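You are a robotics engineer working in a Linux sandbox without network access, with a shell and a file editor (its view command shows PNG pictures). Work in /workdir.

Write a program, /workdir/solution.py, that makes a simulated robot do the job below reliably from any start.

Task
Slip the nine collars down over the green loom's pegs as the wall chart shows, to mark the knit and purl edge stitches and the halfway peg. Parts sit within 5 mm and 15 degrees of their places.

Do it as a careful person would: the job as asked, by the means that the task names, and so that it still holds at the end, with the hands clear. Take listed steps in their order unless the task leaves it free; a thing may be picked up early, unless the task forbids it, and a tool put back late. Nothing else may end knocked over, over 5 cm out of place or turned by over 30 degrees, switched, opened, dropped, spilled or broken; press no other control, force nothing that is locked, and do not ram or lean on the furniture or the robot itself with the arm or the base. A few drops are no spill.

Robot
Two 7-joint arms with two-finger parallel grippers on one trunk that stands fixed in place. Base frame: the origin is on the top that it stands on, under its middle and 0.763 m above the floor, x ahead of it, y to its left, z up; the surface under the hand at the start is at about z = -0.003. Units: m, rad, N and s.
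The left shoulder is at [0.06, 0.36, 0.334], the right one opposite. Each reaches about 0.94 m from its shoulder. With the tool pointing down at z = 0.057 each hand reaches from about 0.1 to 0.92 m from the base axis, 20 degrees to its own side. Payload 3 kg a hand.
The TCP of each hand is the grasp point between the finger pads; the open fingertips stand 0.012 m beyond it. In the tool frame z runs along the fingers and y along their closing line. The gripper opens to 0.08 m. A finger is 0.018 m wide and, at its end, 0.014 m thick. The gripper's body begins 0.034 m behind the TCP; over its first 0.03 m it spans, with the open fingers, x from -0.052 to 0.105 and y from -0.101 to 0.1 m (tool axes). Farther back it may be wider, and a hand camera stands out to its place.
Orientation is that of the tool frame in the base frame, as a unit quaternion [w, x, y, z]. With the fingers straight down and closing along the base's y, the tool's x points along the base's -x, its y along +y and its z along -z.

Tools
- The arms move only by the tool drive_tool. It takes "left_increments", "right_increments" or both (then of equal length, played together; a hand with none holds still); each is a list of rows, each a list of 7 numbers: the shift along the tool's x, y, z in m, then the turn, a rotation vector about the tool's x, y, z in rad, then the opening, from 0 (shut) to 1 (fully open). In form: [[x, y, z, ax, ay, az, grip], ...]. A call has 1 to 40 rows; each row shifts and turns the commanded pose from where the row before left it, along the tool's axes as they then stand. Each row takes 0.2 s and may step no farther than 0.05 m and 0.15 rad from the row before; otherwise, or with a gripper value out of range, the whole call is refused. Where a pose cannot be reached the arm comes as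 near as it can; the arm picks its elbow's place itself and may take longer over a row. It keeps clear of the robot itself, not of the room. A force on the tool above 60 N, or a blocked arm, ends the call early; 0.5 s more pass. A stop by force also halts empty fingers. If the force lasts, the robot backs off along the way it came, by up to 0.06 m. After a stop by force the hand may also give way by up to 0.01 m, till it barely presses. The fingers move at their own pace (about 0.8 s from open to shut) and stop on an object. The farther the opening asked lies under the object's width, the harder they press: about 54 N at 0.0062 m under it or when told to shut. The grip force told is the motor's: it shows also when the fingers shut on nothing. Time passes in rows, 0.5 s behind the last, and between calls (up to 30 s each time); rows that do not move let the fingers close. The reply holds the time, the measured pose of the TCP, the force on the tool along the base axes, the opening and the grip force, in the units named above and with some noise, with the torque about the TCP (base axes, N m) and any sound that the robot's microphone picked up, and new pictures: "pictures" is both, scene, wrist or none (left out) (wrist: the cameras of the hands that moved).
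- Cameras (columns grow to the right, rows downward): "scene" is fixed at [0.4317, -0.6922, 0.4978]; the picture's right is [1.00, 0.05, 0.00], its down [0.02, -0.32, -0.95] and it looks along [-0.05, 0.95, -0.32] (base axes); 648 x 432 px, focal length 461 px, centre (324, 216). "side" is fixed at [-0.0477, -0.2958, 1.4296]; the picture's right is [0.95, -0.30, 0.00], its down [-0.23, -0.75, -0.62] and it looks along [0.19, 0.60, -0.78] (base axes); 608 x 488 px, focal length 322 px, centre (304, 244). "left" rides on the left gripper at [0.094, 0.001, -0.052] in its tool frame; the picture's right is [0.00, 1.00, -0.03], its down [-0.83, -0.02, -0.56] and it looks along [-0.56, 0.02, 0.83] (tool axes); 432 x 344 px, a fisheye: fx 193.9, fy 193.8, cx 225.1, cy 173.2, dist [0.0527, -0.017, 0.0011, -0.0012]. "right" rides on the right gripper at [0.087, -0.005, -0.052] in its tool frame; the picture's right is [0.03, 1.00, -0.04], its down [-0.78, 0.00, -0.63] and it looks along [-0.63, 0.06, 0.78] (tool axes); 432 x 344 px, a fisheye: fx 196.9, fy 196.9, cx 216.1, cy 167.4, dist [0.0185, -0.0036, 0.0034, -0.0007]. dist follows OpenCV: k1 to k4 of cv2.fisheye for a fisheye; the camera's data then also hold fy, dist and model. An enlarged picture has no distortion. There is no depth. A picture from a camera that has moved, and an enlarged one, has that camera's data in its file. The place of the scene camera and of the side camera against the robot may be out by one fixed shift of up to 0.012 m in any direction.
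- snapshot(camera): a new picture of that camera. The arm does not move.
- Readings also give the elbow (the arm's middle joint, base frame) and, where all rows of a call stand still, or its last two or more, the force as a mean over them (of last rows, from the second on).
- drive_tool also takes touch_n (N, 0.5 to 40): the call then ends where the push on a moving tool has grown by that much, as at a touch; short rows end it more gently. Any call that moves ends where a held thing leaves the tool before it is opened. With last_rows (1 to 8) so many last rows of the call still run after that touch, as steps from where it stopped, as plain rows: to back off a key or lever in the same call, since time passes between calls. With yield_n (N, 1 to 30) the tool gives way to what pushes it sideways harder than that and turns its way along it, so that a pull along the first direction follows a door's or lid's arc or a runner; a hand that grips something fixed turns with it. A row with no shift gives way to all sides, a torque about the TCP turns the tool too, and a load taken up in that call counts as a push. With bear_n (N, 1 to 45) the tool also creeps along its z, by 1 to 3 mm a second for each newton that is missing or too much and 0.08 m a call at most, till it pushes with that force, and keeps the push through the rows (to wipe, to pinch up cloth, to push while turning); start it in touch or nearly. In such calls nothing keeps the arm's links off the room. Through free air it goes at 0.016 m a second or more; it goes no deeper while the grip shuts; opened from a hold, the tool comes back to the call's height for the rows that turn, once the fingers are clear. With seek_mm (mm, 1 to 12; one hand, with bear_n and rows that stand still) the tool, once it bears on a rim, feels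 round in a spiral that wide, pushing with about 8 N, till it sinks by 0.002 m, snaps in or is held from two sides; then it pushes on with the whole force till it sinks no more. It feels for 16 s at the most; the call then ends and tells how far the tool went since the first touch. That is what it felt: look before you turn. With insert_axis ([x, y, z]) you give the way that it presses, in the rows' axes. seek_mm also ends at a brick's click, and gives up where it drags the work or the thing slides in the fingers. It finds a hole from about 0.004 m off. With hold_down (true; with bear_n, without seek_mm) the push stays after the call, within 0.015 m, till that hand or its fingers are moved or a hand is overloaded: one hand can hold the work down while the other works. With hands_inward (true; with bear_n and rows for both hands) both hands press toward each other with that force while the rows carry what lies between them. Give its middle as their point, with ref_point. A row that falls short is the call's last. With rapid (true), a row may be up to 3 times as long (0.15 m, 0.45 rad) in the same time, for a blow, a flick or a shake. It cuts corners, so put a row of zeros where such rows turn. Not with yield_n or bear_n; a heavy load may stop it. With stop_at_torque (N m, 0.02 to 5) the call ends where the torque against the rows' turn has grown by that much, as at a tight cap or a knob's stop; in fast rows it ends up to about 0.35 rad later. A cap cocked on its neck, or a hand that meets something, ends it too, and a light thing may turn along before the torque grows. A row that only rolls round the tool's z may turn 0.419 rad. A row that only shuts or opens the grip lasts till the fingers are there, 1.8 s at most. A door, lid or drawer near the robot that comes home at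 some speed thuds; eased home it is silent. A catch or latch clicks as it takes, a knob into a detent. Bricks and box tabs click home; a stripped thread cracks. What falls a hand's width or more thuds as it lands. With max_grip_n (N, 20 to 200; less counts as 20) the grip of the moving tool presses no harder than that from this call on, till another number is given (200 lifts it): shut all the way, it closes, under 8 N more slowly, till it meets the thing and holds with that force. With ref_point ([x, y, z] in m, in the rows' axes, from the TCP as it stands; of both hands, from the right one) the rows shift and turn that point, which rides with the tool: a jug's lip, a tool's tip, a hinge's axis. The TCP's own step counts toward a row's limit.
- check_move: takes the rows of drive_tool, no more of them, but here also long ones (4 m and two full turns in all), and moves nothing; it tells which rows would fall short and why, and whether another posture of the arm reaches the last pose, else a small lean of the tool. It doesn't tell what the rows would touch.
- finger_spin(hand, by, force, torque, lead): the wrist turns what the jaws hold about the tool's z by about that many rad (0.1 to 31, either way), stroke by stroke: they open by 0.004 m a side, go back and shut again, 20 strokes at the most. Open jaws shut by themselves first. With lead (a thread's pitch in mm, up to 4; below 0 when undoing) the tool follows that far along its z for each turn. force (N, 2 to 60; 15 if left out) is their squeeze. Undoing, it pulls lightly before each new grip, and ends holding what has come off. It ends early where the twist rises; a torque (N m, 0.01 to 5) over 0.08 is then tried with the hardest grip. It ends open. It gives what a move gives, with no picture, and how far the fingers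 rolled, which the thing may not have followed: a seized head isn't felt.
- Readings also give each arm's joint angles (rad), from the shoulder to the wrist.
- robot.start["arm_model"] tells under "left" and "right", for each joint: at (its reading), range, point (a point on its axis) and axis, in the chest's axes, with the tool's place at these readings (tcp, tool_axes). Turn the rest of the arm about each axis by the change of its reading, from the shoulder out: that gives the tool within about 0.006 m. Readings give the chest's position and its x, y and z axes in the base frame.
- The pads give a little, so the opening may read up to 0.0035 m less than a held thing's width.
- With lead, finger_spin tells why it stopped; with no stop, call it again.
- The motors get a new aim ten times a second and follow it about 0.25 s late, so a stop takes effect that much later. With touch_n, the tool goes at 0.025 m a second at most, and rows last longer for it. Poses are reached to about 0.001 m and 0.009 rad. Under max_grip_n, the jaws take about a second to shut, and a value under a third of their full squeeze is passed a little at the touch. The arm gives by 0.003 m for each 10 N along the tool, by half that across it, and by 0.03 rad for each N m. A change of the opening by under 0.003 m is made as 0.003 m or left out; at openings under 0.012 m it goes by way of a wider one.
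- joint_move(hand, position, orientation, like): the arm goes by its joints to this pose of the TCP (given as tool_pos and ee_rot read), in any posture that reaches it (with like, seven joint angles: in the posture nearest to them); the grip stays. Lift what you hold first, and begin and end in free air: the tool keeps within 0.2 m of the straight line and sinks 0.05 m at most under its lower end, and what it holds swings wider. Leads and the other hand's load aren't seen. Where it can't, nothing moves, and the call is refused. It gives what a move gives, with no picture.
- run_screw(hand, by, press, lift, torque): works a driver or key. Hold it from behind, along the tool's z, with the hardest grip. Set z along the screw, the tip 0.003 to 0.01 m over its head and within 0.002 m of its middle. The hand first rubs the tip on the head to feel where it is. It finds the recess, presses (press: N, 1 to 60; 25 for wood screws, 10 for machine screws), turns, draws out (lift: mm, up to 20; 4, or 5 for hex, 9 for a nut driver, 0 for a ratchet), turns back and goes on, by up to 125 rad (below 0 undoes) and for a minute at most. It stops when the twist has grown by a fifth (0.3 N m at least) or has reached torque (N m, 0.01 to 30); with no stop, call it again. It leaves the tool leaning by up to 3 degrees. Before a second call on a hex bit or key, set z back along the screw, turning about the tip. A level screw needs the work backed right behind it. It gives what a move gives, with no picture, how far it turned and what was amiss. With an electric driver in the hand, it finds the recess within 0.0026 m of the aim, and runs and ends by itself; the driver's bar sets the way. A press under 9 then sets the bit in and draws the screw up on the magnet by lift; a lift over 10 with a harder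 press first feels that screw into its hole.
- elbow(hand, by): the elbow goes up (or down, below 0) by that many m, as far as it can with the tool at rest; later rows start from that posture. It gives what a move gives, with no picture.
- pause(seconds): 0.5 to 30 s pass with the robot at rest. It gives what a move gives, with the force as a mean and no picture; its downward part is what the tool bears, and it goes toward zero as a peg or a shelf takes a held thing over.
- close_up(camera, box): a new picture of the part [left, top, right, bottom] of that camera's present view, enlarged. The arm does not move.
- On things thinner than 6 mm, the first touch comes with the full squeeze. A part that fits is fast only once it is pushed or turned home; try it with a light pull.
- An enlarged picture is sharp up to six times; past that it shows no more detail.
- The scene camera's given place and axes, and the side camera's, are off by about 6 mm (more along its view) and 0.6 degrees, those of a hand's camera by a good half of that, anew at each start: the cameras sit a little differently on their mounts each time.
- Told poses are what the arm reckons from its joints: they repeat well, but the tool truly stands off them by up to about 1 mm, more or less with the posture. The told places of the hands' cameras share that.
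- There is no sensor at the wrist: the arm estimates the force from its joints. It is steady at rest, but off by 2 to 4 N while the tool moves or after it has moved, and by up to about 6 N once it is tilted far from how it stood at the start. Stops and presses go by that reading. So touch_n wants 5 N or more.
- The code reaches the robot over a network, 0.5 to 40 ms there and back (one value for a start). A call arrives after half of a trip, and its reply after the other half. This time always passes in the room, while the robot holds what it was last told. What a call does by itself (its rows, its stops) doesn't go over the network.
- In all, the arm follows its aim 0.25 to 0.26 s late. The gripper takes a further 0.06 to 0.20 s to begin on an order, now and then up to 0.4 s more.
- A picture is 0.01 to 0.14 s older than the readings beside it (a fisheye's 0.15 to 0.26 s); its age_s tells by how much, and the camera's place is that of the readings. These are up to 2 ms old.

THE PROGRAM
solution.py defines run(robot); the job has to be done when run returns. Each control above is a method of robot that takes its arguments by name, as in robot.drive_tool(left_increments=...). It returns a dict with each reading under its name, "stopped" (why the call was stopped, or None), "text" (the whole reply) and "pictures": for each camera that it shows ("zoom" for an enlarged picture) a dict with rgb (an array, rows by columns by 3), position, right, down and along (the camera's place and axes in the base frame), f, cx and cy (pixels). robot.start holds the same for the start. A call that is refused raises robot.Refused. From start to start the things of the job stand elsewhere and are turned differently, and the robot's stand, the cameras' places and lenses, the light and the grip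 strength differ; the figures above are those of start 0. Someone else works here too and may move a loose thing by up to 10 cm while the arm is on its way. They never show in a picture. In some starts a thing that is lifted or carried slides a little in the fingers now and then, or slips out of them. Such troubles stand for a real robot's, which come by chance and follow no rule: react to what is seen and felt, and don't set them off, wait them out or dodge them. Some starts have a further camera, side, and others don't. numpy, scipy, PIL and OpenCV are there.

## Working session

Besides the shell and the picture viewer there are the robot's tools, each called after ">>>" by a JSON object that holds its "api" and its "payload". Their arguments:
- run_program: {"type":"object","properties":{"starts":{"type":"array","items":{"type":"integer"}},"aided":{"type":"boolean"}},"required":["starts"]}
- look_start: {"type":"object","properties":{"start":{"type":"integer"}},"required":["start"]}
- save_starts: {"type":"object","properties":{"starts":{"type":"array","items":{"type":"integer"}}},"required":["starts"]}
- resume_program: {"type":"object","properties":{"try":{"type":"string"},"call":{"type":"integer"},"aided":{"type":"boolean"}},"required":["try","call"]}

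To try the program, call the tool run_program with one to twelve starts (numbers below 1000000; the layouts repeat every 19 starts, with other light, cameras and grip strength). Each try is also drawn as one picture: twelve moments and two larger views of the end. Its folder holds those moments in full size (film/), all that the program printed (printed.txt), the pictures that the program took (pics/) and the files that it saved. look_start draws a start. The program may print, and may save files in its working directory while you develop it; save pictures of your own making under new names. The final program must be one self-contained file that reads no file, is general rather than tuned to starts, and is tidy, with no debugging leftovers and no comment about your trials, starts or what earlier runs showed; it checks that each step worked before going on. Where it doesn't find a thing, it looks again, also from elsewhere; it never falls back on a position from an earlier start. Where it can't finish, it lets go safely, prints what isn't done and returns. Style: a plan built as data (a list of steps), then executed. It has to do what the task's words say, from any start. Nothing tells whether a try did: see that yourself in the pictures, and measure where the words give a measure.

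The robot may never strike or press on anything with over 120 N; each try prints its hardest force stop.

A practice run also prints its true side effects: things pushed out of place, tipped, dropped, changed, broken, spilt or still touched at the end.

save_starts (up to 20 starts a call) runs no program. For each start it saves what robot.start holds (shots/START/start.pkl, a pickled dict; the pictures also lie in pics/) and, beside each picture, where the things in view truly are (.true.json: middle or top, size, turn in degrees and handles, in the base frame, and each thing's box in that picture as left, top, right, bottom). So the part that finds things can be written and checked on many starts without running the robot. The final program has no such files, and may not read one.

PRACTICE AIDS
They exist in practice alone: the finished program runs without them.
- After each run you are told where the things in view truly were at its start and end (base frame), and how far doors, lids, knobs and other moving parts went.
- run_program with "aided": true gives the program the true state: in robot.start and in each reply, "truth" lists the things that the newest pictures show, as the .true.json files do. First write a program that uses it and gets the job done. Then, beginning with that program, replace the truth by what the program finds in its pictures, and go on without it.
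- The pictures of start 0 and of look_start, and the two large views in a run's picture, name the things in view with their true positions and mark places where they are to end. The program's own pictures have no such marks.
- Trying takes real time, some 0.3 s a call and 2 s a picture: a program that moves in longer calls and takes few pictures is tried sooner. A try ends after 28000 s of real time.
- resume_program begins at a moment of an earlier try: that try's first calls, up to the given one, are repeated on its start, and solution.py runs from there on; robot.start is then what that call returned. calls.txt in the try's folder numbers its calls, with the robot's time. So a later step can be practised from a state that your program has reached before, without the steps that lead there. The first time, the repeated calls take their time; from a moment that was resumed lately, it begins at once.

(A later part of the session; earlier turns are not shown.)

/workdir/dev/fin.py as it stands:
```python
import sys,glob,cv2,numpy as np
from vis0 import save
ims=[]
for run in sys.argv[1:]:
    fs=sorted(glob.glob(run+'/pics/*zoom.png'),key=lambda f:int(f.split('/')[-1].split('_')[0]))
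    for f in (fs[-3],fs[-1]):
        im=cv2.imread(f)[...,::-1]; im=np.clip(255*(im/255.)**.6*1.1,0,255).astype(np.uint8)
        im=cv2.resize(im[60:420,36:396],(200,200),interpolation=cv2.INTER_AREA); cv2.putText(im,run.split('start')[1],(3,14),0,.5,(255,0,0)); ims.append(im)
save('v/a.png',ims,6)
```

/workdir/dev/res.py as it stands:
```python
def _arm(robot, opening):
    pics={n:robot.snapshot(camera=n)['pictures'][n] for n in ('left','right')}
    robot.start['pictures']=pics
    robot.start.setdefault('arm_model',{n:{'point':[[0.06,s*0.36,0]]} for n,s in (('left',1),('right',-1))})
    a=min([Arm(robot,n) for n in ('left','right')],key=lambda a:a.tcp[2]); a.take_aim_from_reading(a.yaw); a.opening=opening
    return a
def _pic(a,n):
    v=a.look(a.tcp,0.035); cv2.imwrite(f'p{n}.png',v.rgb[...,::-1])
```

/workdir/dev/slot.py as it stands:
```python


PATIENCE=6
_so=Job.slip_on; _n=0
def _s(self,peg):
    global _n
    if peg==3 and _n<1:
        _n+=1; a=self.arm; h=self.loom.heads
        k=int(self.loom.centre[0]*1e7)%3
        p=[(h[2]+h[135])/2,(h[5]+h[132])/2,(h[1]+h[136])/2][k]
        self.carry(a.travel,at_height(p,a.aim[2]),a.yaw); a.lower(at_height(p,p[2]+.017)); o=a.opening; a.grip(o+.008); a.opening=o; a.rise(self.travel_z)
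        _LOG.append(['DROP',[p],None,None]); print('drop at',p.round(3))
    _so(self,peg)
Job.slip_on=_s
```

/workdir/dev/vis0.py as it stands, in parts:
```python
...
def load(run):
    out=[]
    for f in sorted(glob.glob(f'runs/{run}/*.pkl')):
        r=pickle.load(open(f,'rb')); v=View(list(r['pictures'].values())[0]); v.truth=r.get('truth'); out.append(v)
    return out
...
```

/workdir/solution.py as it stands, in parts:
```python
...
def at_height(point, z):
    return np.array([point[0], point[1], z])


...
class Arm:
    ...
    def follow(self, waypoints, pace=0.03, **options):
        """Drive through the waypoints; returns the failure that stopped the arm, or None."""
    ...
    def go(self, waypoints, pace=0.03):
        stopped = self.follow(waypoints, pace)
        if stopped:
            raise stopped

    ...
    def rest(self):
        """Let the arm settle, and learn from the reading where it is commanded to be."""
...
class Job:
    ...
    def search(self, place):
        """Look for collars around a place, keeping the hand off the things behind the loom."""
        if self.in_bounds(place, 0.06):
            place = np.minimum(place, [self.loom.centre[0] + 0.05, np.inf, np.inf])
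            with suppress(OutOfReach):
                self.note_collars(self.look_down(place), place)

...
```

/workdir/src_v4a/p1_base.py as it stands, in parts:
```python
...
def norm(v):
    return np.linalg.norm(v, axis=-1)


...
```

View /workdir/v/charts20.png

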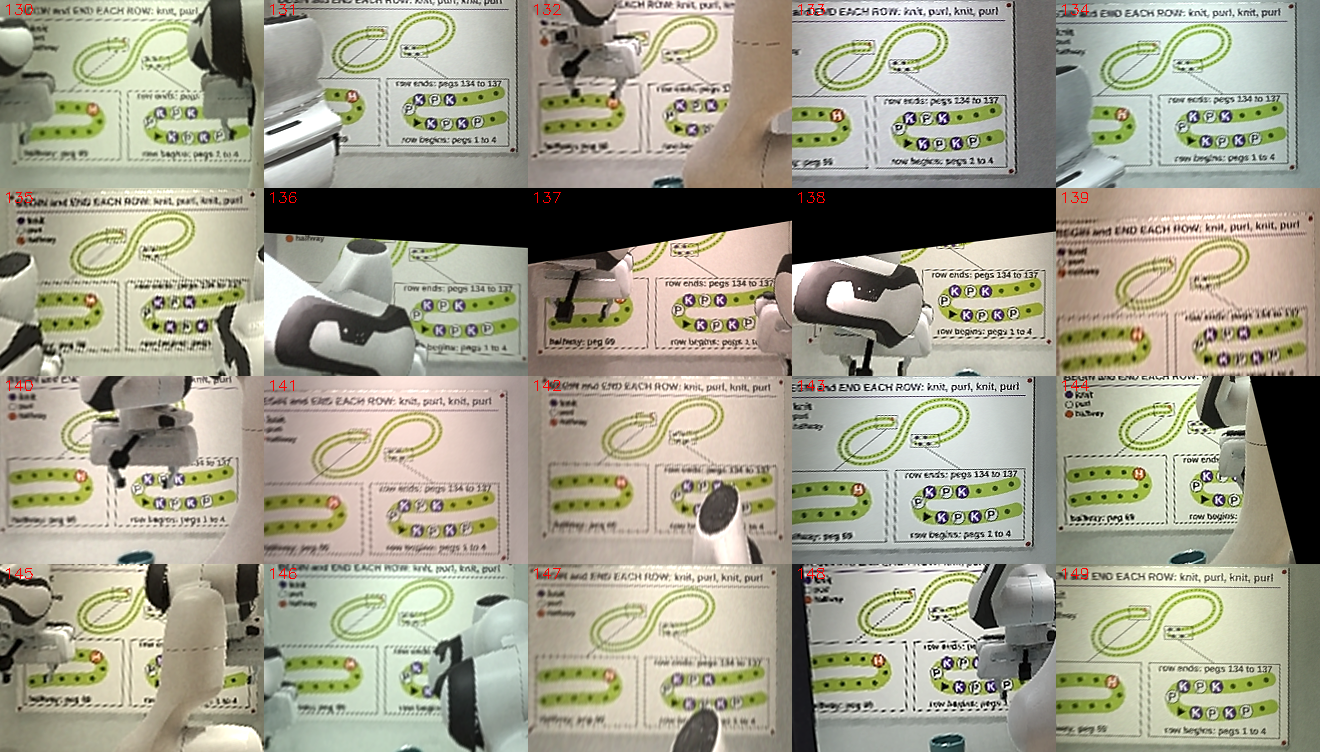

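```bash
cd /workdir && cmp solution.py solution_v4.py && cat src/p*.py dev/wrap.py dev/slot.py > solution.py && echo built
```

```text
built
```

>>> {"api": "run_program", "payload": {"starts": [3,5,8,13]}}

```text
start 3: the program ran to its end; ended at 913 s after 735 calls; force stops 0; side effects: none; picture: runs/062_start3/film.png
truly, at the start (base frame, m): serpentine knitting loom middle [0.376, 0.052, 0.014], turned -87.0 degrees; bead jar lid middle [0.716, -0.247, 0.086], turned -111.0 degrees; bead jar middle [0.716, -0.247, 0.044], turned -111.0 degrees; leftover yarn middle [0.645, -0.415, 0.016]; lamp key middle [0.499, -0.239, 0.01], slid to -0.0 (shut 0.0, open 0.001); spot key middle [0.482, -0.253, 0.01], slid to -0.0 (shut 0.0, open 0.001); lamp remote middle [0.502, -0.235, 0.003], turned -141.0 degrees; pencil middle [0.642, 0.059, 0.001], turned -6.0 degrees; pattern sheet middle [0.644, 0.221, -0.003], its own corners [[0.559, 0.317, -0.003], [0.582, 0.108, -0.003], [0.729, 0.124, -0.003], [0.706, 0.333, -0.003]], 100% lying open; hook pot middle [0.697, -0.017, 0.043], turned -90.0 degrees; crochet hook middle [0.574, -0.049, 0.0], turned -107.0 degrees; winder spindle middle [0.689, -0.573, 0.077], turned to 0.0 degrees (shut 0.0, open 360.0); crochet hook middle [0.637, -0.116, 0.001], turned -83.0 degrees; notions dish middle [0.747, -0.139, 0.013], turned -87.0 degrees; knitted swatch middle [0.327, -0.424, 0.002], its own corners [[0.22, -0.334, 0.002], [0.229, -0.52, 0.003], [0.426, -0.511, 0.002], [0.417, -0.325, 0.002]], 100% lying open; yarn cake middle [0.546, -0.614, 0.024], turned 147.0 degrees
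truly, at the end (base frame, m): serpentine knitting loom middle [0.375, 0.052, 0.014], turned -88.0 degrees; knit peg collar middle [0.354, -0.033, 0.011], turned -174.0 degrees; purl peg collar middle [0.326, -0.03, 0.013], turned -32.0 degrees; knit peg collar middle [0.353, 0.0, 0.011], turned 99.0 degrees; purl peg collar middle [0.353, -0.017, 0.011], turned 91.0 degrees; knit peg collar middle [0.329, -0.047, 0.011], turned -81.0 degrees; purl peg collar middle [0.342, 0.012, 0.011], turned -17.0 degrees; knit peg collar middle [0.327, -0.014, 0.011], turned -92.0 degrees; purl peg collar middle [0.331, -0.064, 0.012], turned 55.0 degrees; pencil middle [0.642, 0.059, 0.001], turned -6.0 degrees; crochet hook middle [0.574, -0.049, 0.0], turned -107.0 degrees; pattern sheet middle [0.644, 0.221, -0.003], its own corners [[0.559, 0.317, -0.003], [0.582, 0.108, -0.003], [0.729, 0.124, -0.003], [0.706, 0.333, -0.003]], 100% lying open; hook pot middle [0.697, -0.017, 0.043], turned -90.0 degrees; collar stand middle [0.232, -0.075, 0.008], turned -92.0 degrees; crochet hook middle [0.637, -0.116, 0.001], turned -83.0 degrees; loom hook middle [0.275, 0.395, 0.002], turned 18.0 degrees
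truly, parts that move: lamp key slides from 0 (shut) to 1 (open) mm: -0 at the start, -0 to -0 on the way, -0 at the end; spot key slides from 0 (shut) to 1 (open) mm: -0 at the start, -0 to -0 on the way, -0 at the end; winder spindle turns from 0 (shut) to 360 (open) degrees: 0 at the start, 0 to 0 on the way, 0 at the end; yarn scale tare button slides from 0 (shut) to 2 (open) mm: -0 at the start, -0 to -0 on the way, -0 at the end; count key slides from 0 (shut) to 1 (open) mm: -0 at the start, -0 to -0 on the way, -0 at the end; notions box lid turns from 0 (shut) to 115 (open) degrees: -0 at the start, -0 to -0 on the way, -0 at the end
drop at [ 0.341 -0.007  0.027]
Setback (knit collar on peg 3): the collar does not show between the fingers
All nine collars are down on their pegs.

start 5: the program ran to its end; ended at 775 s after 660 calls; force stops 1, the hardest at 60 N; side effects: none; picture: runs/062_start5/film.png
truly, at the start (base frame, m): serpentine knitting loom middle [0.35, 0.056, 0.016], turned -89.0 degrees; bead jar lid middle [0.673, -0.23, 0.089], turned -133.0 degrees; bead jar middle [0.673, -0.23, 0.046], turned -133.0 degrees; pencil middle [0.633, 0.071, 0.004], turned -2.0 degrees; leftover yarn middle [0.626, -0.4, 0.018]; lamp key middle [0.518, -0.22, 0.012], slid to -0.0 (shut 0.0, open 0.001); pattern sheet middle [0.63, 0.23, 0.0], its own corners [[0.547, 0.328, 0.0], [0.566, 0.119, 0.0], [0.714, 0.133, 0.0], [0.694, 0.342, 0.0]], 100% lying open; spot key middle [0.499, -0.231, 0.012], slid to -0.0 (shut 0.0, open 0.001); lamp remote middle [0.522, -0.216, 0.006], turned -148.0 degrees; hook pot middle [0.715, -0.009, 0.046], turned -90.0 degrees; crochet hook middle [0.557, -0.053, 0.003], turned -87.0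 degrees; notions dish middle [0.682, -0.126, 0.015], turned -82.0 degrees; crochet hook middle [0.604, -0.069, 0.004], turned -93.0 degrees; winder spindle middle [0.665, -0.564, 0.08], turned to 0.0 degrees (shut 0.0, open 360.0); coil stitch marker middle [0.3, -0.026, 0.011], turned -89.0 degrees; yarn cake middle [0.521, -0.603, 0.028], turned 146.0 degrees
truly, at the end (base frame, m): serpentine knitting loom middle [0.35, 0.056, 0.016], turned -89.0 degrees; knit peg collar middle [0.327, -0.029, 0.014], turned 141.0 degrees; purl peg collar middle [0.3, -0.026, 0.016], turned -34.0 degrees; knit peg collar middle [0.326, 0.005, 0.014], turned -130.0 degrees; purl peg collar middle [0.316, 0.016, 0.014], turned 178.0 degrees; knit peg collar middle [0.3, -0.009, 0.014], turned -39.0 degrees; purl peg collar middle [0.327, -0.012, 0.014], turned 50.0 degrees; knit peg collar middle [0.301, -0.043, 0.014], turned 29.0 degrees; purl peg collar middle [0.303, -0.06, 0.014], turned -173.0 degrees; pencil middle [0.633, 0.071, 0.004], turned -2.0 degrees; crochet hook middle [0.557, -0.053, 0.003], turned -87.0 degrees; pattern sheet middle [0.63, 0.23, 0.0], its own corners [[0.547, 0.328, 0.0], [0.566, 0.119, 0.0], [0.714, 0.133, 0.0], [0.694, 0.342, 0.0]], 100% lying open; crochet hook middle [0.604, -0.069, 0.004], turned -93.0 degrees; hook pot middle [0.715, -0.009, 0.046], turned -90.0 degrees; collar stand middle [0.234, -0.077, 0.01], turned -76.0 degrees; notions dish middle [0.682, -0.126, 0.015], turned -82.0 degrees
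truly, parts that move: lamp key slides from 0 (shut) to 1 (open) mm: -0 at the start, -0 to -0 on the way, -0 at the end; spot key slides from 0 (shut) to 1 (open) mm: -0 at the start, -0 to -0 on the way, -0 at the end; winder spindle turns from 0 (shut) to 360 (open) degrees: 0 at the start, 0 to 0 on the way, 0 at the end; count key slides from 0 (shut) to 1 (open) mm: -0 at the start, -0 to -0 on the way, -0 at the end; yarn scale tare button slides from 0 (shut) to 2 (open) mm: -0 at the start, -0 to -0 on the way, -0 at the end
drop at [ 0.318 -0.07   0.03 ]
Setback (knit collar on peg 3): the collar does not show between the fingers
All nine collars are down on their pegs.

start 8: the program ran to its end; ended at 864 s after 690 calls; force stops 0; side effects: none; picture: runs/062_start8/film.png
truly, at the start (base frame, m): serpentine knitting loom middle [0.38, 0.098, 0.007], turned -91.0 degrees; bead jar lid middle [0.653, -0.223, 0.079], turned -95.0 degrees; pattern sheet middle [0.637, 0.236, -0.01], its own corners [[0.558, 0.337, -0.01], [0.569, 0.128, -0.009], [0.717, 0.135, -0.01], [0.706, 0.345, -0.01]], 100% lying open; bead jar middle [0.653, -0.223, 0.037], turned -95.0 degrees; pencil middle [0.652, 0.07, -0.006], turned 17.0 degrees; hook pot middle [0.674, 0.001, 0.038], turned -77.0 degrees; notions dish middle [0.71, -0.108, 0.007], turned -84.0 degrees; lamp key middle [0.48, -0.231, 0.003], slid to -0.0 (shut 0.0, open 0.001); lamp remote middle [0.483, -0.227, -0.004], turned -142.0 degrees; crochet hook middle [0.545, -0.05, -0.007], turned -86.0 degrees; crochet hook middle [0.609, -0.054, -0.006], turned -87.0 degrees; leftover yarn middle [0.602, -0.368, 0.009]; spot key middle [0.463, -0.244, 0.003], slid to -0.0 (shut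 0.0, open 0.001); coil stitch marker middle [0.326, 0.016, 0.002], turned -91.0 degrees; winder spindle middle [0.638, -0.559, 0.071], turned to 0.0 degrees (shut 0.0, open 360.0); loom hook middle [0.271, 0.421, -0.004], turned 41.0 degrees
truly, at the end (base frame, m): serpentine knitting loom middle [0.376, 0.097, 0.007], turned -91.0 degrees; knit peg collar middle [0.323, 0.031, 0.005], turned 107.0 degrees; purl peg collar middle [0.35, 0.027, 0.005], turned 115.0 degrees; knit peg collar middle [0.35, 0.044, 0.005], turned -88.0 degrees; purl peg collar middle [0.324, -0.021, 0.005], turned 140.0 degrees; knit peg collar middle [0.349, 0.01, 0.005], turned 20.0 degrees; purl peg collar middle [0.34, 0.056, 0.005], turned 63.0 degrees; knit peg collar middle [0.323, -0.004, 0.005], turned -27.0 degrees; purl peg collar middle [0.322, 0.014, 0.007], turned -85.0 degrees; crochet hook middle [0.545, -0.05, -0.007], turned -86.0 degrees; pencil middle [0.652, 0.07, -0.006], turned 17.0 degrees; pattern sheet middle [0.637, 0.236, -0.01], its own corners [[0.558, 0.337, -0.01], [0.569, 0.128, -0.009], [0.717, 0.135, -0.01], [0.706, 0.345, -0.01]], 100% lying open; crochet hook middle [0.609, -0.054, -0.006], turned -87.0 degrees; hook pot middle [0.674, 0.001, 0.038], turned -77.0 degrees; collar stand middle [0.207, -0.037, 0.001], turned -89.0 degrees; loom hook middle [0.271, 0.421, -0.004], turned 41.0 degrees
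truly, parts that move: lamp key slides from 0 (shut) to 1 (open) mm: -0 at the start, -0 to -0 on the way, -0 at the end; spot key slides from 0 (shut) to 1 (open) mm: -0 at the start, -0 to -0 on the way, -0 at the end; winder spindle turns from 0 (shut) to 360 (open) degrees: 0 at the start, 0 to 0 on the way, 0 at the end; count key slides from 0 (shut) to 1 (open) mm: -0 at the start, -0 to -0 on the way, -0 at the end; yarn scale tare button slides from 0 (shut) to 2 (open) mm: -0 at the start, -0 to -0 on the way, -0 at the end
drop at [0.339 0.022 0.021]
Setback (knit collar on peg 3): the collar does not show between the fingers
All nine collars are down on their pegs.

start 13: the program ran to its end; ended at 786 s after 678 calls; force stops 0; side effects: none; picture: runs/062_start13/film.png
truly, at the start (base frame, m): serpentine knitting loom middle [0.394, 0.033, 0.012], turned -97.0 degrees; bead jar lid middle [0.683, -0.318, 0.083], turned -137.0 degrees; bead jar middle [0.683, -0.318, 0.041], turned -137.0 degrees; notions dish middle [0.744, -0.219, 0.01], turned -74.0 degrees; lamp key middle [0.492, -0.28, 0.007], slid to -0.0 (shut 0.0, open 0.001); lamp remote middle [0.495, -0.276, 0.0], turned -139.0 degrees; spot key middle [0.475, -0.294, 0.007], slid to -0.0 (shut 0.0, open 0.001); crochet hook middle [0.637, -0.149, -0.002], turned -101.0 degrees; leftover yarn middle [0.646, -0.469, 0.013]; pattern sheet middle [0.707, 0.165, -0.006], its own corners [[0.639, 0.274, -0.006], [0.627, 0.064, -0.006], [0.774, 0.055, -0.006], [0.787, 0.265, -0.006]], 100% lying open; pencil middle [0.688, 0.012, -0.002], turned -1.0 degrees; crochet hook middle [0.59, -0.114, -0.003], turned -101.0 degrees; hook pot middle [0.743, -0.058,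 0.043], turned -94.0 degrees; coil stitch marker middle [0.33, -0.044, 0.006], turned -97.0 degrees; winder spindle middle [0.62, -0.626, 0.074], turned to 0.0 degrees (shut 0.0, open 360.0); loom hook middle [0.353, 0.397, 0.0], turned -25.0 degrees
truly, at the end (base frame, m): serpentine knitting loom middle [0.395, 0.034, 0.012], turned -98.0 degrees; knit peg collar middle [0.363, -0.017, 0.009], turned 131.0 degrees; purl peg collar middle [0.328, -0.08, 0.009], turned -85.0 degrees; knit peg collar middle [0.357, -0.051, 0.009], turned 163.0 degrees; purl peg collar middle [0.33, -0.044, 0.011], turned 30.0 degrees; knit peg collar middle [0.333, -0.026, 0.009], turned -108.0 degrees; purl peg collar middle [0.36, -0.034, 0.009], turned 165.0 degrees; knit peg collar middle [0.329, -0.062, 0.009], turned 52.0 degrees; purl peg collar middle [0.353, -0.003, 0.009], turned 40.0 degrees; pencil middle [0.688, 0.012, -0.002], turned -1.0 degrees; collar stand middle [0.243, -0.066, 0.006], turned -97.0 degrees; pattern sheet middle [0.707, 0.165, -0.006], its own corners [[0.639, 0.274, -0.006], [0.627, 0.064, -0.006], [0.774, 0.055, -0.006], [0.787, 0.265, -0.006]], 100% lying open; crochet hook middle [0.59, -0.114, -0.003], turned -101.0 degrees; loom hook middle [0.353, 0.397, 0.0], turned -25.0 degrees; crochet hook middle [0.637, -0.149, -0.002], turned -101.0 degrees; hook pot middle [0.743, -0.058, 0.043], turned -94.0 degrees
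truly, parts that move: lamp key slides from 0 (shut) to 1 (open) mm: -0 at the start, -0 to -0 on the way, -0 at the end; spot key slides from 0 (shut) to 1 (open) mm: -0 at the start, -0 to -0 on the way, -0 at the end; winder spindle turns from 0 (shut) to 360 (open) degrees: 0 at the start, 0 to 0 on the way, 0 at the end; reset key slides from 0 (shut) to 1 (open) mm: -0 at the start, -0 to -0 on the way, -0 at the end; count key slides from 0 (shut) to 1 (open) mm: -0 at the start, -0 to -0 on the way, -0 at the end; yarn scale tare button slides from 0 (shut) to 2 (open) mm: -0 at the start, -0 to -0 on the way, -0 at the end; notions box lid turns from 0 (shut) to 115 (open) degrees: -0 at the start, -0 to -0 on the way, -0 at the end
drop at [ 0.345 -0.094  0.026]
Setback (knit collar on peg 3): the collar does not show between the fingers
All nine collars are down on their pegs.
```

```bash
cd /workdir && cp solution_v4.py solution.py && cat src/p*.py | cmp - solution.py && echo restored && python3 dev/fin.py runs/062* && python3 - <<'E'
import pickle,numpy as np
np.set_printoptions(precision=3,suppress=True)
for n in (3,5,8,13):
    L=pickle.load(open(f'runs/062_start{n}/log.pkl','rb'))
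    print('==',n)
    for i,e in enumerate(L):
        if e[0]=='move_loom': print(i,'move_loom',e[1][1])
        if e[0]=='stop':
            print(i,'stop',e[2][:150],e[1][1],e[1][2],[x[0] for x in L[i-4:i]])
E
```

```text
restored
== 3
34 stop stopped in row 12 (left hand): the held thing left the tool; the commanded pose is now the measured one (array([ 0.328, -0.014,  0.027]), np.float64(-1.0985595006389088), 0.0) [ 0.328 -0.013  0.035] ['measure_hold', 'drift', 'drift', 'lower']
161 stop stopped in row 23 (left hand): the force on the tool changed by as much as was asked; the commanded pose now lies on the row's line, as far along as t (array([ 0.186, -0.056,  0.01 ]), np.float64(-0.07623843749258885), 0.0) [ 0.186 -0.057  0.009] ['grasp_for', 'pick', 'grasp_for', 'lower']
169 stop stopped in row 11 (left hand): the held thing left the tool; the commanded pose is now the measured one (array([ 0.332, -0.064,  0.025]), np.float64(-1.0003245135471321), 0.0) [ 0.332 -0.064  0.034] ['measure_hold', 'drift', 'drift', 'lower']
269 move_loom [-0.04  0.02  0.  ]
338 stop stopped in row 9 (right hand): the force on the tool changed by as much as was asked; the commanded pose now lies on the row's line, as far along as t (array([0.312, 0.022, 0.028]), np.float64(2.1348561959590926), 0.0) [0.313 0.022 0.042] ['measure_hold', 'drift', 'drift', 'lower']
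424 move_loom [ 0.04 -0.02 -0.  ]
437 stop stopped in row 19 (left hand): the force on the tool changed by as much as was asked; the commanded pose now lies on the row's line, as far along as t (array([0.376, 0.053, 0.021]), np.float64(-0.4547484046995698), 0.0) [0.376 0.052 0.022] ['colour_on', 'lower', 'grip', 'lower']
== 5
265 move_loom [ 0.04  -0.005  0.   ]
339 stop stopped in row 10 (left hand): the force on the tool changed by as much as was asked; the commanded pose now lies on the row's line, as far along as t (array([0.35 , 0.011, 0.031]), np.float64(-3.569813651460855), 0.0) [0.35  0.011 0.044] ['measure_hold', 'drift', 'drift', 'lower']
376 move_loom [-0.04   0.005 -0.   ]
== 8
280 move_loom [-0.045  0.     0.   ]
404 move_loom [ 0.044  0.    -0.   ]
== 13
270 move_loom [0.04  0.015 0.   ]
378 move_loom [-0.04  -0.015 -0.   ]
```

View /workdir/v/a.png

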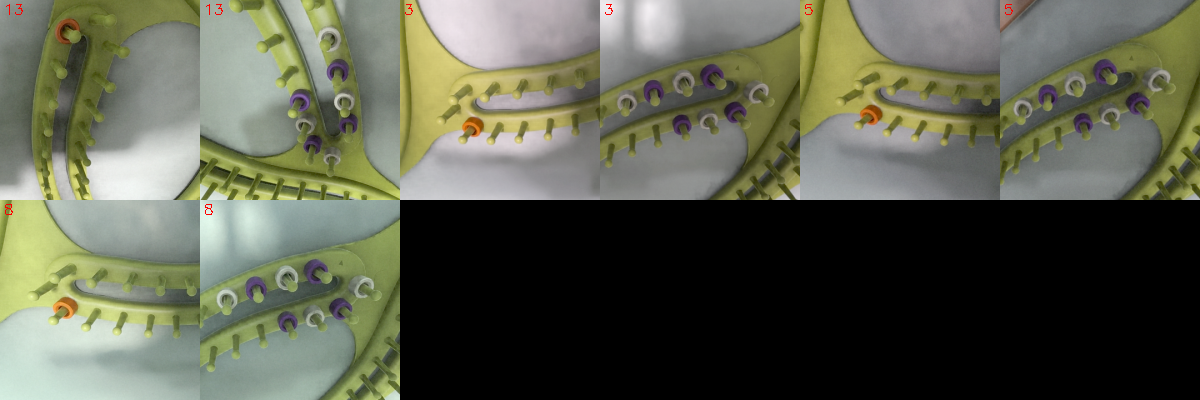

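```bash
cd /workdir && ls runs/062_start5; grep -n -i "stop\|force" runs/062_start5/calls.txt | cut -c1-260 | head; sed -n 1,3p runs/062_start5/calls.txt | cut -c1-200; python3 - <<'E'
import pickle,numpy as np
np.set_printoptions(precision=4,suppress=True)
L=pickle.load(open('runs/062_start5/log.pkl','rb'))
for i,e in enumerate(L):
    if (262<i<285 or 374<i<395 or 334<i<345) and e[0] in('grip','lower','move_loom'): print(i,e[0],e[1][1:],e[2],e[3] and e[3][:4])
    if e[0]=='stop': print(e[1][3][:900])
E
```

```text
calls.txt
film
film.png
log.pkl
pics
printed.txt
solution.py
1 3.8 s drive_tool
2 5.5 s drive_tool
3 6.2 s drive_tool
265 move_loom [array([ 0.04 , -0.005,  0.   ])] None None
275 lower [array([0.3499, 0.0556, 0.0236])] 0.0006936584805122305 (0.0405, 0.0, 497.7, array([0.3505, 0.056 , 0.0243]))
276 grip [np.float64(0.025801991423439412)] False (0.0315, 16.3, 511.8, array([0.3505, 0.056 , 0.0243]))
277 lower [array([0.3899, 0.0506, 0.0333])] -0.0001785680907003817 (0.0315, 17.1, 521.9, array([0.3902, 0.0503, 0.0331]))
278 grip [np.float64(0.04080199142343941)] True (0.0415, 0.1, 523.2, array([0.3902, 0.0503, 0.0331]))
338 lower [array([0.35  , 0.0115, 0.0308])] 0.01343473011582954 (0.0097, 2.6, 625.4, array([0.3502, 0.0112, 0.0442]))
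time_s: 624.2
left_tool_pos: [0.3501, 0.0112, 0.044]
left_ee_rot: [-0.001, 0.977, -0.212, 0.001]
left_ft_force: [1.3, 3.0, 0.1]
left_wrist_torque: [-0.26, 0.27, -0.07]
left_finger_gap: 0.01
left_gripper_force: 3.1
left_joint angles: [-0.063, 0.557, 0.791, 2.447, -0.976, 0.475, -2.002]
left_elbow: [0.279, 0.315, 0.572]
right_tool_pos: [0.3602, -0.6301, 0.4497]
right_ee_rot: [-0.002, 0.389, 0.921, 0.0]
right_ft_force: [0.1, 0.6, 1.4]
right_wrist_torque: [0.16, 0.03, 0.14]
right_finger_gap: 0.08
right_gripper_force: 0.0
right_joint angles: [-0.344, -0.52, -0.311, 2.257, -0.157, 1.391, 0.213]
right_elbow: [-0.0322, -0.3541, 0.647]
left joints allow a turn about the tool's z of: [1.745, -5.585]
chest position: [-0.0, -0.0003, 0.3341]
chest axes: [[1.0, 0.0, 0.0], [0.0, 1.0, 0.0], [0.0, 0.0, 1.0]]
stops so far: 1, the hardest at 60 N
stopped in row 10 (left hand): the force on the tool changed
340 lower [array([0.35  , 0.0115, 0.0308])] -0.00046526988417046333 (0.0105, 4.5, 630.0, array([0.3499, 0.012 , 0.0303]))
341 grip [0.017380652274241185] True (0.0175, 0.1, 631.4, array([0.3499, 0.012 , 0.0303]))
376 move_loom [array([-0.0403,  0.0053, -0.    ])] None None
386 lower [array([0.3893, 0.0505, 0.0239])] 0.00029417921254652063 (0.0405, 0.1, 707.2, array([0.3888, 0.0509, 0.0242]))
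387 grip [np.float64(0.025805670963283647)] False (0.0315, 16.4, 721.3, array([0.3888, 0.0509, 0.0242]))
388 lower [array([0.349 , 0.0558, 0.0239])] 0.0010941792125465227 (0.0315, 16.7, 732.4, array([0.3487, 0.0561, 0.025 ]))
389 grip [np.float64(0.04080567096328365)] True (0.0415, 0.0, 733.8, array([0.3487, 0.0561, 0.0249]))
```

```bash
cd /workdir && python3 - <<'E'
import pickle,numpy as np
np.set_printoptions(precision=4,suppress=True)
L=pickle.load(open('runs/062_start5/log.pkl','rb'))
prev=None
for i,e in enumerate(L[:340]):
    if e[0] in('grip','lower') and e[3]:
        if e[0]=='grip' and prev is not None:
            d=e[3][3]-prev[3][3]
            if np.linalg.norm(d)>0.0007 or not e[2]: print(i,e[1][1:],e[2],e[3][:3],d,e[3][3],e[3][4:6],[x[0] for x in L[i-4:i]])
        prev=e
print([e[1][3][880:] for e in L if e[0]=='stop'])
E
grep -v "drive_tool$\|pause$\|close_up$\|check_move$\|snapshot$" runs/062_start5/calls.txt | head
```

```text
134 [0.017379090083779546] True (0.017, 0.0, 232.3) [-0.0001 -0.0001 -0.0009] [ 0.3    -0.0431  0.0298] (np.float64(-1.032590536120719), 0.0) ['measure_hold', 'drift', 'drift', 'lower']
223 [0.017379090083779546] True (0.0175, 0.0, 359.9) [ 0.0003  0.0002 -0.0009] [ 0.3252 -0.0118  0.0286] (np.float64(-1.1017993710234801), 0.0) ['measure_hold', 'drift', 'drift', 'lower']
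276 [np.float64(0.025801991423439412)] False (0.0315, 16.3, 511.8) [0. 0. 0.] [0.3505 0.056  0.0243] (np.float64(-0.45937028441578276), 0.0) ['colour_on', 'colour_on', 'colour_on', 'lower']
[" on the tool changed by as much as was asked; the commanded pose now lies on the row's line, as far along as the tool got"]
```

```bash
cd /workdir && awk '$2>612 && $2<633' runs/062_start5/calls.txt; cat dev/res.py | head -40; python3 - <<'E'
import pickle,numpy as np,cv2
np.set_printoptions(precision=4,suppress=True)
L=pickle.load(open('runs/062_start5/log.pkl','rb'))
ims=[]
for i in range(322,346):
    e=L[i]
    def s(a):
        if isinstance(a,tuple) and a and isinstance(a[0],str) and a[0]=='VIEW':
            return 'V'
        if isinstance(a,list): return [s(x) for x in a] if len(a)<8 else '...'
        if isinstance(a,np.ndarray) and a.size>6: return 'arr'
        return a
    print(i,e[0],str(s(e[1]))[:200],'->',str(s(e[2]))[:260])
    if e[0] in('measure_hold','hangs_on_pad') and len(ims)<3: ims.append(cv2.imdecode(e[1][0][1],1)[...,::-1])
cv2.imwrite('v/b.png',np.hstack([cv2.resize(i,(432,432)) for i in ims]))
E
grep -l "" runs/*/log.pkl | wc -l
```

```text
530 612.7 s drive_tool
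531 613.8 s pause
532 613.8 s close_up
533 620.6 s drive_tool
534 621.7 s pause
535 621.8 s close_up
536 624.2 s drive_tool
537 625.4 s pause
538 628.9 s drive_tool
539 630.0 s pause
540 631.4 s drive_tool
541 632.2 s drive_tool


def _arm(robot, opening):
    pics={n:robot.snapshot(camera=n)['pictures'][n] for n in ('left','right')}
    robot.start['pictures']=pics
    robot.start.setdefault('arm_model',{n:{'point':[[0.06,s*0.36,0]]} for n,s in (('left',1),('right',-1))})
    a=min([Arm(robot,n) for n in ('left','right')],key=lambda a:a.tcp[2]); a.take_aim_from_reading(a.yaw); a.opening=opening
    return a
def _pic(a,n):
    v=a.look(a.tcp,0.035); cv2.imwrite(f'p{n}.png',v.rgb[...,::-1])
322 colour_on [['V', 'V'], array([0.3548, 0.0104, 0.0136]), 0.9483876895200988] -> None
323 grasp_for ['job', 'left', ('OBJ', 'Collar', {'centre': array([ 0.3531, -0.0027,  0.0052]), 'axis': array([ 0.9916,  0.0125, -0.1285]), 'scale': 0.9483876895200988, 'colour': 'white', 'match': 0.3536653961039106 -> None
324 grasp_for ['job', 'left', ('OBJ', 'Collar', {'centre': array([ 0.211 , -0.2326,  0.0049]), 'axis': array([0.8529, 0.5211, 0.0319]), 'scale': 0.9483876895200988, 'colour': 'white', 'match': 0.43748620578976116}) -> ('OBJ', 'Grasp', {'tcp': array([ 0.2131, -0.2312,  0.0146]), 'yaw': np.float64(-2.5712202382804765), 'span': np.float64(0.011544476923591849), 'width': 0.011380652274241185, 'merit': np.float64(0.0034953859463622305), 'firm': True})
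325 grasp_for ['job', 'left', ('OBJ', 'Collar', {'centre': array([ 0.2699, -0.1109,  0.015 ]), 'axis': array([-0.0256, -0.0913,  0.9955]), 'scale': 0.9483876895200988, 'colour': 'white', 'match': 0.9557061122504256 -> ('OBJ', 'Grasp', {'tcp': array([ 0.2743, -0.1118,  0.0247]), 'yaw': np.float64(-0.20133921706787206), 'span': 0.011380652274241185, 'width': 0.011380652274241185, 'merit': np.float64(0.00036395831682167886), 'firm': True})
326 measure_collar [['V', 'V'], array([ 0.2699, -0.1109,  0.015 ]), [0.007, 0.007, 0.013000000000000001], 0.9483876895200988] -> ('OBJ', 'Collar', {'centre': array([ 0.2697, -0.1108,  0.015 ]), 'axis': array([0.0398, 0.0216, 0.999 ]), 'scale': 0.9483876895200988, 'colour': 'white', 'match': 0.7733952523472305})
327 grasp_for ['job', 'left', ('OBJ', 'Collar', {'centre': array([ 0.2697, -0.1108,  0.015 ]), 'axis': array([0.0398, 0.0216, 0.999 ]), 'scale': 0.9483876895200988, 'colour': 'white', 'match': 0.7733952523472305})] -> ('OBJ', 'Grasp', {'tcp': array([ 0.2741, -0.1117,  0.0247]), 'yaw': np.float64(-0.20160371808518618), 'span': 0.011380652274241185, 'width': 0.011380652274241185, 'merit': np.float64(0.00020646837053689892), 'firm': True})
328 grasp_for ['job', 'left', ('OBJ', 'Collar', {'centre': array([ 0.2697, -0.1108,  0.015 ]), 'axis': array([0.0398, 0.0216, 0.999 ]), 'scale': 0.9483876895200988, 'colour': 'white', 'match': 0.7733952523472305})] -> ('OBJ', 'Grasp', {'tcp': array([ 0.2741, -0.1117,  0.0247]), 'yaw': np.float64(-0.20160371808518618), 'span': 0.011380652274241185, 'width': 0.011380652274241185, 'merit': np.float64(0.00020646837053689892), 'firm': True})
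329 pick ['job', ('OBJ', 'Collar', {'centre': array([ 0.2697, -0.1108,  0.015 ]), 'axis': array([0.0398, 0.0216, 0.999 ]), 'scale': 0.9483876895200988, 'colour': 'white', 'match': 0.7733952523472305})] -> None
330 grasp_for ['job', 'left', ('OBJ', 'Collar', {'centre': array([ 0.2697, -0.1108,  0.015 ]), 'axis': array([0.0398, 0.0216, 0.999 ]), 'scale': 0.9483876895200988, 'colour': 'white', 'match': 0.7733952523472305})] -> ('OBJ', 'Grasp', {'tcp': array([ 0.2741, -0.1117,  0.0247]), 'yaw': np.float64(-0.20160371808518618), 'span': 0.011380652274241185, 'width': 0.011380652274241185, 'merit': np.float64(0.00020646837053689892), 'firm': True})
331 lower ['left', array([ 0.2741, -0.1117,  0.0247])] -> -6.72269206864369e-05
332 grip ['left', np.float64(0.009830652274241184)] -> True
333 measure_hold ['V', ('OBJ', 'Collar', {'centre': array([ 0.0046, -0.    ,  0.0099]), 'axis': array([-0.0346,  0.0292, -0.999 ]), 'scale': 0.9483876895200988, 'colour': 'white', 'match': 0.7733952523472305}), 0.0097 -> [array([-0.0005,  0.    , -0.0003]), np.float64(0.0), 0.7648519277572632]
334 slip_on ['job', 137] -> None
335 measure_hold ['V', ('OBJ', 'Collar', {'centre': array([ 0.0046, -0.    ,  0.0099]), 'axis': array([-0.0346,  0.0292, -0.999 ]), 'scale': 0.9483876895200988, 'colour': 'white', 'match': 0.7733952523472305}), 0.0097 -> [array([ 0.0006, -0.0002, -0.0005]), np.float64(0.0), 0.9183495044708252]
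336 drift ['V', ['arr', 'arr'], [0.003, 0.003]] -> [array([-0.0005, -0.0008,  0.0001]), 0.7895280122756958]
337 drift ['V', ['arr', 'arr'], [0.0006, 0.0006]] -> [array([ 0.0003, -0.0002, -0.0002]), 0.8414514064788818]
338 lower ['left', array([0.35  , 0.0115, 0.0308])] -> 0.01343473011582954
339 stop ['left', (array([0.35  , 0.0115, 0.0308]), np.float64(-3.569813651460855), 0.0), array([0.3501, 0.0112, 0.044 ]), "time_s: 624.2\nleft_tool_pos: [0.3501, 0.0112, 0.044]\nleft_ee_rot: [-0.001, 0.977, - -> stopped in row 10 (left hand): the force on the tool changed by as much as was asked; the commanded pose now lies on the row's line, as far along as the tool got
340 lower ['left', array([0.35  , 0.0115, 0.0308])] -> -0.00046526988417046333
341 grip ['left', 0.017380652274241185] -> True
342 hangs_on_pad ['V', ('OBJ', 'Collar', {'centre': array([ 0.0046, -0.    ,  0.0099]), 'axis': array([-0.0346,  0.0292, -0.999 ]), 'scale': 0.9483876895200988, 'colour': 'white', 'match': 0.7733952523472305}), 0.0175 -> False
343 measure_hold ['V', ('OBJ', 'Collar', {'centre': array([0.0046, 0.0031, 0.0099]), 'axis': array([-0.0346,  0.0292, -0.999 ]), 'scale': 0.9483876895200988, 'colour': 'white', 'match': 0.7733952523472305}), 0.0175] -> [array([ 0.0004, -0.0002, -0.0003]), np.float64(0.19999999999999996), 0.3212193548679352]
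344 measure_hold ['V', ('OBJ', 'Collar', {'centre': array([ 0.0046, -0.0031,  0.0099]), 'axis': array([-0.0346,  0.0292, -0.999 ]), 'scale': 0.9483876895200988, 'colour': 'white', 'match': 0.7733952523472305}), 0.0175 -> [array([ 0.0011,  0.0003, -0.0006]), np.float64(0.19999999999999996), 0.29298609495162964]
345 measure_pegs [['V', 'V'], ('OBJ', 'Loom', {'centre': array([0.3896, 0.0505, 0.0302]), 'yaw': -1.5612194367983214, 'scale': 0.9483876895200988}), 0, [0.006, 0.006, 0.003]] -> {132: array([ 0.3688, -0.0683,  0.0304]), 133: array([ 0.3661, -0.0517,  0.0299]), 134: array([ 0.3653, -0.0348,  0.0297]), 135: array([ 0.3652, -0.0185,  0.0293]), 136: array([ 0.3645, -0.0013,  0.0307]), 137: array([0.3544, 0.0098, 0.0308]), 1: array([ 0.339
107
```

View /workdir/v/b.png

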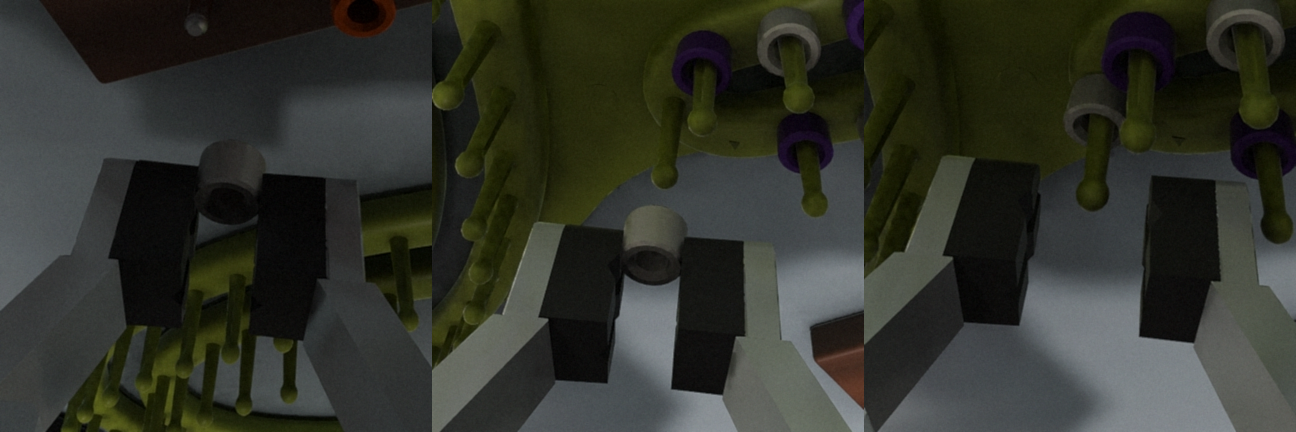

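```bash
cd /workdir && python3 - <<'E'
import pickle,numpy as np,glob,re
np.set_printoptions(precision=4,suppress=True)
tot=0;touch=0
for f in sorted(glob.glob('runs/*/log.pkl')):
    try: L=pickle.load(open(f,'rb'))
    except Exception as x: continue
    if not isinstance(L,list): continue
    last=None
    for i,e in enumerate(L):
        if not isinstance(e,(list,tuple)) or not isinstance(e[0],str): continue
        if e[0]=='slip_on': tot+=1
        if e[0]=='stop':
            ins=L[i-2][0]=='drift'
            if ins and 'force' in e[2]: touch+=1
            m=re.search(r'stops so far.*',e[1][3]) if len(e[1])>3 else None
            if m and m.group()!=last:
                last=m.group(); print(f,i,last,ins,(e[1][2]-e[1][1][0])*1000,e[2][28:90],re.findall(r'_ft_force: \[.*?\]',e[1][3]))
print(tot,touch)
E
cat src/p*.py dev/res.py > solution.py; cat >> solution.py <<'E'
def run(robot):
    import re
    print('before:',re.findall('stops so far.*',robot.pause(seconds=0.5)['text']))
    a=_arm(robot,0.00983); a.yaw=-3.569813651460855; a.rest()
    top=a.aim.copy(); down=np.array([0.35,0.0115,0.0308])
    print(top,a.gap)
    a.go([(at_height(down,0.050),a.yaw,0.0)],0.004)
    for z in np.arange(0.049,0.036,-0.001):
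        r=a.follow([(at_height(down,z),a.yaw,0.0)],0.002,touch_n=8)
        print(round(z,4),a.tcp,a.gap,a.reading['left_gripper_force'],a.reading['left_ft_force'],r and str(r)[:60],re.findall('stops so far.*',a.reading['text']))
        if round(z*1000) in (47,45,43): _pic(a,round(z*1000))
E
```

```text
runs/032_start27/log.pkl 211 stops so far: 1, the hardest at 60 N False [ 0.4522 -0.1449  0.1113] ): the force on the tool passed its limit at 60 N (the reading ['_ft_force: [0.5, 0.8, 1.0]', '_ft_force: [0.5, -1.7, -1.1]']
runs/033_start8/log.pkl 621 stops so far: 1, the hardest at 60 N False [ 0.3709 -0.6138  9.9898] ): the force on the tool passed its limit at 60 N (the reading ['_ft_force: [1.8, 0.6, 1.5]', '_ft_force: [1.9, 1.1, -1.4]']
runs/053_start10/log.pkl 346 stops so far: 4, the hardest at 149 N False [-0.6604 -0.4657  3.5481] ): the force on the tool passed its limit at 60 N (the reading ['_ft_force: [-0.2, 1.1, -1.3]', '_ft_force: [0.2, -0.7, 1.3]']
runs/053_start10/log.pkl 373 stops so far: 7, the hardest at 149 N False [-0.722  -0.1642  2.7728] ): the force on the tool changed by as much as was asked; the  ['_ft_force: [-0.6, -0.4, -2.3]', '_ft_force: [0.2, -0.8, 1.2]']
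runs/053_start10/log.pkl 376 stops so far: 8, the hardest at 187 N False [0.3384 0.5015 3.4728] ): the force on the tool changed by as much as was asked; the  ['_ft_force: [-0.1, 2.3, -2.2]', '_ft_force: [0.3, -1.3, 1.1]']
runs/053_start10/log.pkl 401 stops so far: 11, the hardest at 187 N False [-1.1606 -0.5522  3.0051] : the force on the tool changed by as much as was asked; the c ['_ft_force: [-0.9, 0.9, 4.0]', '_ft_force: [0.1, 0.9, 0.0]']
runs/053_start10/log.pkl 403 stops so far: 12, the hardest at 187 N False [-0.6386 -1.088   2.8051] ): the force on the tool passed its limit at 109 N (the readin ['_ft_force: [-0.4, 0.8, -1.3]', '_ft_force: [-0.2, 0.7, 0.5]']
runs/053_start13/log.pkl 148 stops so far: 2, the hardest at 127 N False [1.3483 1.8216 5.1875] ): the force on the tool passed its limit at 64 N (the reading ['_ft_force: [2.4, -0.7, 0.1]', '_ft_force: [-0.8, 0.8, -1.0]']
runs/055_start10/log.pkl 196 stops so far: 1 False [-22.4733 -15.0663   0.0841] ): the arm was blocked (hand on something outside); the comman ['_ft_force: [-0.1, -0.5, 0.7]', '_ft_force: [-1.3, 1.7, 1.4]']
runs/055_start10/log.pkl 323 stops so far: 2 False [-21.9344 -12.1045   0.2606] ): the arm was blocked (hand on something outside); the comman ['_ft_force: [-0.3, -0.6, -0.4]', '_ft_force: [-0.1, 1.6, -0.1]']
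runs/055_start10/log.pkl 332 stops so far: 3, the hardest at 74 N False [-15.9321  -5.6851   1.1512] : the force on the tool passed its limit at 74 N (the readings ['_ft_force: [-1.4, 0.5, -1.3]', '_ft_force: [0.3, 2.4, 0.6]']
runs/062_start5/log.pkl 339 stops so far: 1, the hardest at 60 N True [ 0.1098 -0.2596 13.2347] ): the force on the tool changed by as much as was asked; the  ['_ft_force: [1.3, 3.0, 0.1]', '_ft_force: [0.1, 0.6, 1.4]']
718 15
```

>>> {"api": "resume_program", "payload": {"try": "062_start5", "call": 534}}

```text
start 5: the program ran to its end; ended at 638 s after 24 calls; force stops 1, the hardest at 60 N; side effects: collar is still touched; picture: runs/063_start5/film.png
truly, at the start (base frame, m): serpentine knitting loom middle [0.35, 0.056, 0.016], turned -89.0 degrees; bead jar lid middle [0.673, -0.23, 0.089], turned -133.0 degrees; bead jar middle [0.673, -0.23, 0.046], turned -133.0 degrees; pencil middle [0.633, 0.071, 0.004], turned -2.0 degrees; leftover yarn middle [0.626, -0.4, 0.018]; lamp key middle [0.518, -0.22, 0.012], slid to -0.0 (shut 0.0, open 0.001); pattern sheet middle [0.63, 0.23, 0.0], its own corners [[0.547, 0.328, 0.0], [0.566, 0.119, 0.0], [0.714, 0.133, 0.0], [0.694, 0.342, 0.0]], 100% lying open; spot key middle [0.499, -0.231, 0.012], slid to -0.0 (shut 0.0, open 0.001); lamp remote middle [0.522, -0.216, 0.006], turned -148.0 degrees; hook pot middle [0.715, -0.009, 0.046], turned -90.0 degrees; crochet hook middle [0.557, -0.053, 0.003], turned -87.0 degrees; notions dish middle [0.682, -0.126, 0.015], turned -82.0 degrees; crochet hook middle [0.604, -0.069, 0.004], turned -93.0 degrees; winder spindle middle [0.665, -0.564, 0.08], turned to 0.0 degrees (shut 0.0, open 360.0); coil stitch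 marker middle [0.3, -0.026, 0.011], turned -89.0 degrees; yarn cake middle [0.521, -0.603, 0.028], turned 146.0 degrees
truly, at the end (base frame, m): serpentine knitting loom middle [0.389, 0.051, 0.016], turned -89.0 degrees; knit peg collar middle [0.367, -0.034, 0.014], turned 141.0 degrees; purl peg collar middle [0.34, -0.032, 0.016], turned -33.0 degrees; knit peg collar middle [0.366, -0.001, 0.014], turned -130.0 degrees; purl peg collar middle [0.355, 0.01, 0.026], turned 179.0 degrees; knit peg collar middle [0.34, -0.015, 0.014], turned -39.0 degrees; purl peg collar middle [0.366, -0.018, 0.014], turned 50.0 degrees; knit peg collar middle [0.341, -0.049, 0.014], turned 29.0 degrees; purl peg collar middle [0.342, -0.065, 0.014], turned -173.0 degrees; halfway peg collar middle [0.261, -0.087, 0.015], turned 73.0 degrees; collar stand middle [0.234, -0.077, 0.01], turned -76.0 degrees; crochet hook middle [0.557, -0.053, 0.003], turned -87.0 degrees; crochet hook middle [0.604, -0.069, 0.004], turned -93.0 degrees; coil stitch marker middle [0.224, -0.236, 0.001], turned -84.0 degrees; oval stitch marker middle [0.211, -0.233, 0.0], turned -92.0 degrees; spot key middle [0.499, -0.231, 0.012], slid to -0.0 (shut 0.0, open 0.001)
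truly, parts that move: lamp key slides from 0 (shut) to 1 (open) mm: -0 at the start, -0 to -0 on the way, -0 at the end; spot key slides from 0 (shut) to 1 (open) mm: -0 at the start, -0 to -0 on the way, -0 at the end; winder spindle turns from 0 (shut) to 360 (open) degrees: 0 at the start, 0 to 0 on the way, 0 at the end
before: ['stops so far: 1, the hardest at 60 N']
[0.3506 0.0121 0.0561] 0.0097
0.049 [0.3502 0.0115 0.0493] 0.0097 2.5 [1.4, 2.0, 1.2] None ['stops so far: 1, the hardest at 60 N']
0.048 [0.3503 0.0116 0.0484] 0.0097 2.1 [1.5, 1.5, 1.1] None ['stops so far: 1, the hardest at 60 N']
0.047 [0.3502 0.0115 0.0472] 0.0097 2.6 [1.5, 1.1, 1.3] None ['stops so far: 1, the hardest at 60 N']
0.046 [0.3495 0.0121 0.0461] 0.0097 2.1 [1.9, 1.4, 1.2] None ['stops so far: 1, the hardest at 60 N']
0.045 [0.3494 0.0122 0.0451] 0.0097 2.2 [1.6, 1.3, 0.8] None ['stops so far: 1, the hardest at 60 N']
0.044 [0.3501 0.0116 0.0443] 0.0095 1.7 [1.4, 1.6, 1.6] None ['stops so far: 1, the hardest at 60 N']
0.043 [0.3503 0.0116 0.0435] 0.0097 2.4 [1.2, 1.2, 1.1] None ['stops so far: 1, the hardest at 60 N']
0.042 [0.3498 0.0114 0.0419] 0.0095 2.3 [1.1, 2.5, 1.8] None ['stops so far: 1, the hardest at 60 N']
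0.041 [0.3498 0.0113 0.041 ] 0.0095 2.4 [0.6, 1.3, 1.3] None ['stops so far: 1, the hardest at 60 N']
0.04 [0.3497 0.0113 0.0398] 0.0095 1.8 [-0.1, 0.5, 2.0] None ['stops so far: 1, the hardest at 60 N']
0.039 [0.3497 0.0113 0.0387] 0.0097 2.1 [-0.1, 1.1, 2.3] None ['stops so far: 1, the hardest at 60 N']
0.038 [0.3497 0.0115 0.0377] 0.0105 3.0 [0.1, 1.0, 2.2] None ['stops so far: 1, the hardest at 60 N']
0.037 [0.3497 0.0115 0.0364] 0.0105 2.8 [0.0, 0.5, 2.0] None ['stops so far: 1, the hardest at 60 N']
0.036 [0.3497 0.0115 0.0354] 0.0105 2.9 [-0.5, 1.4, 1.8] None ['stops so far: 1, the hardest at 60 N']
```

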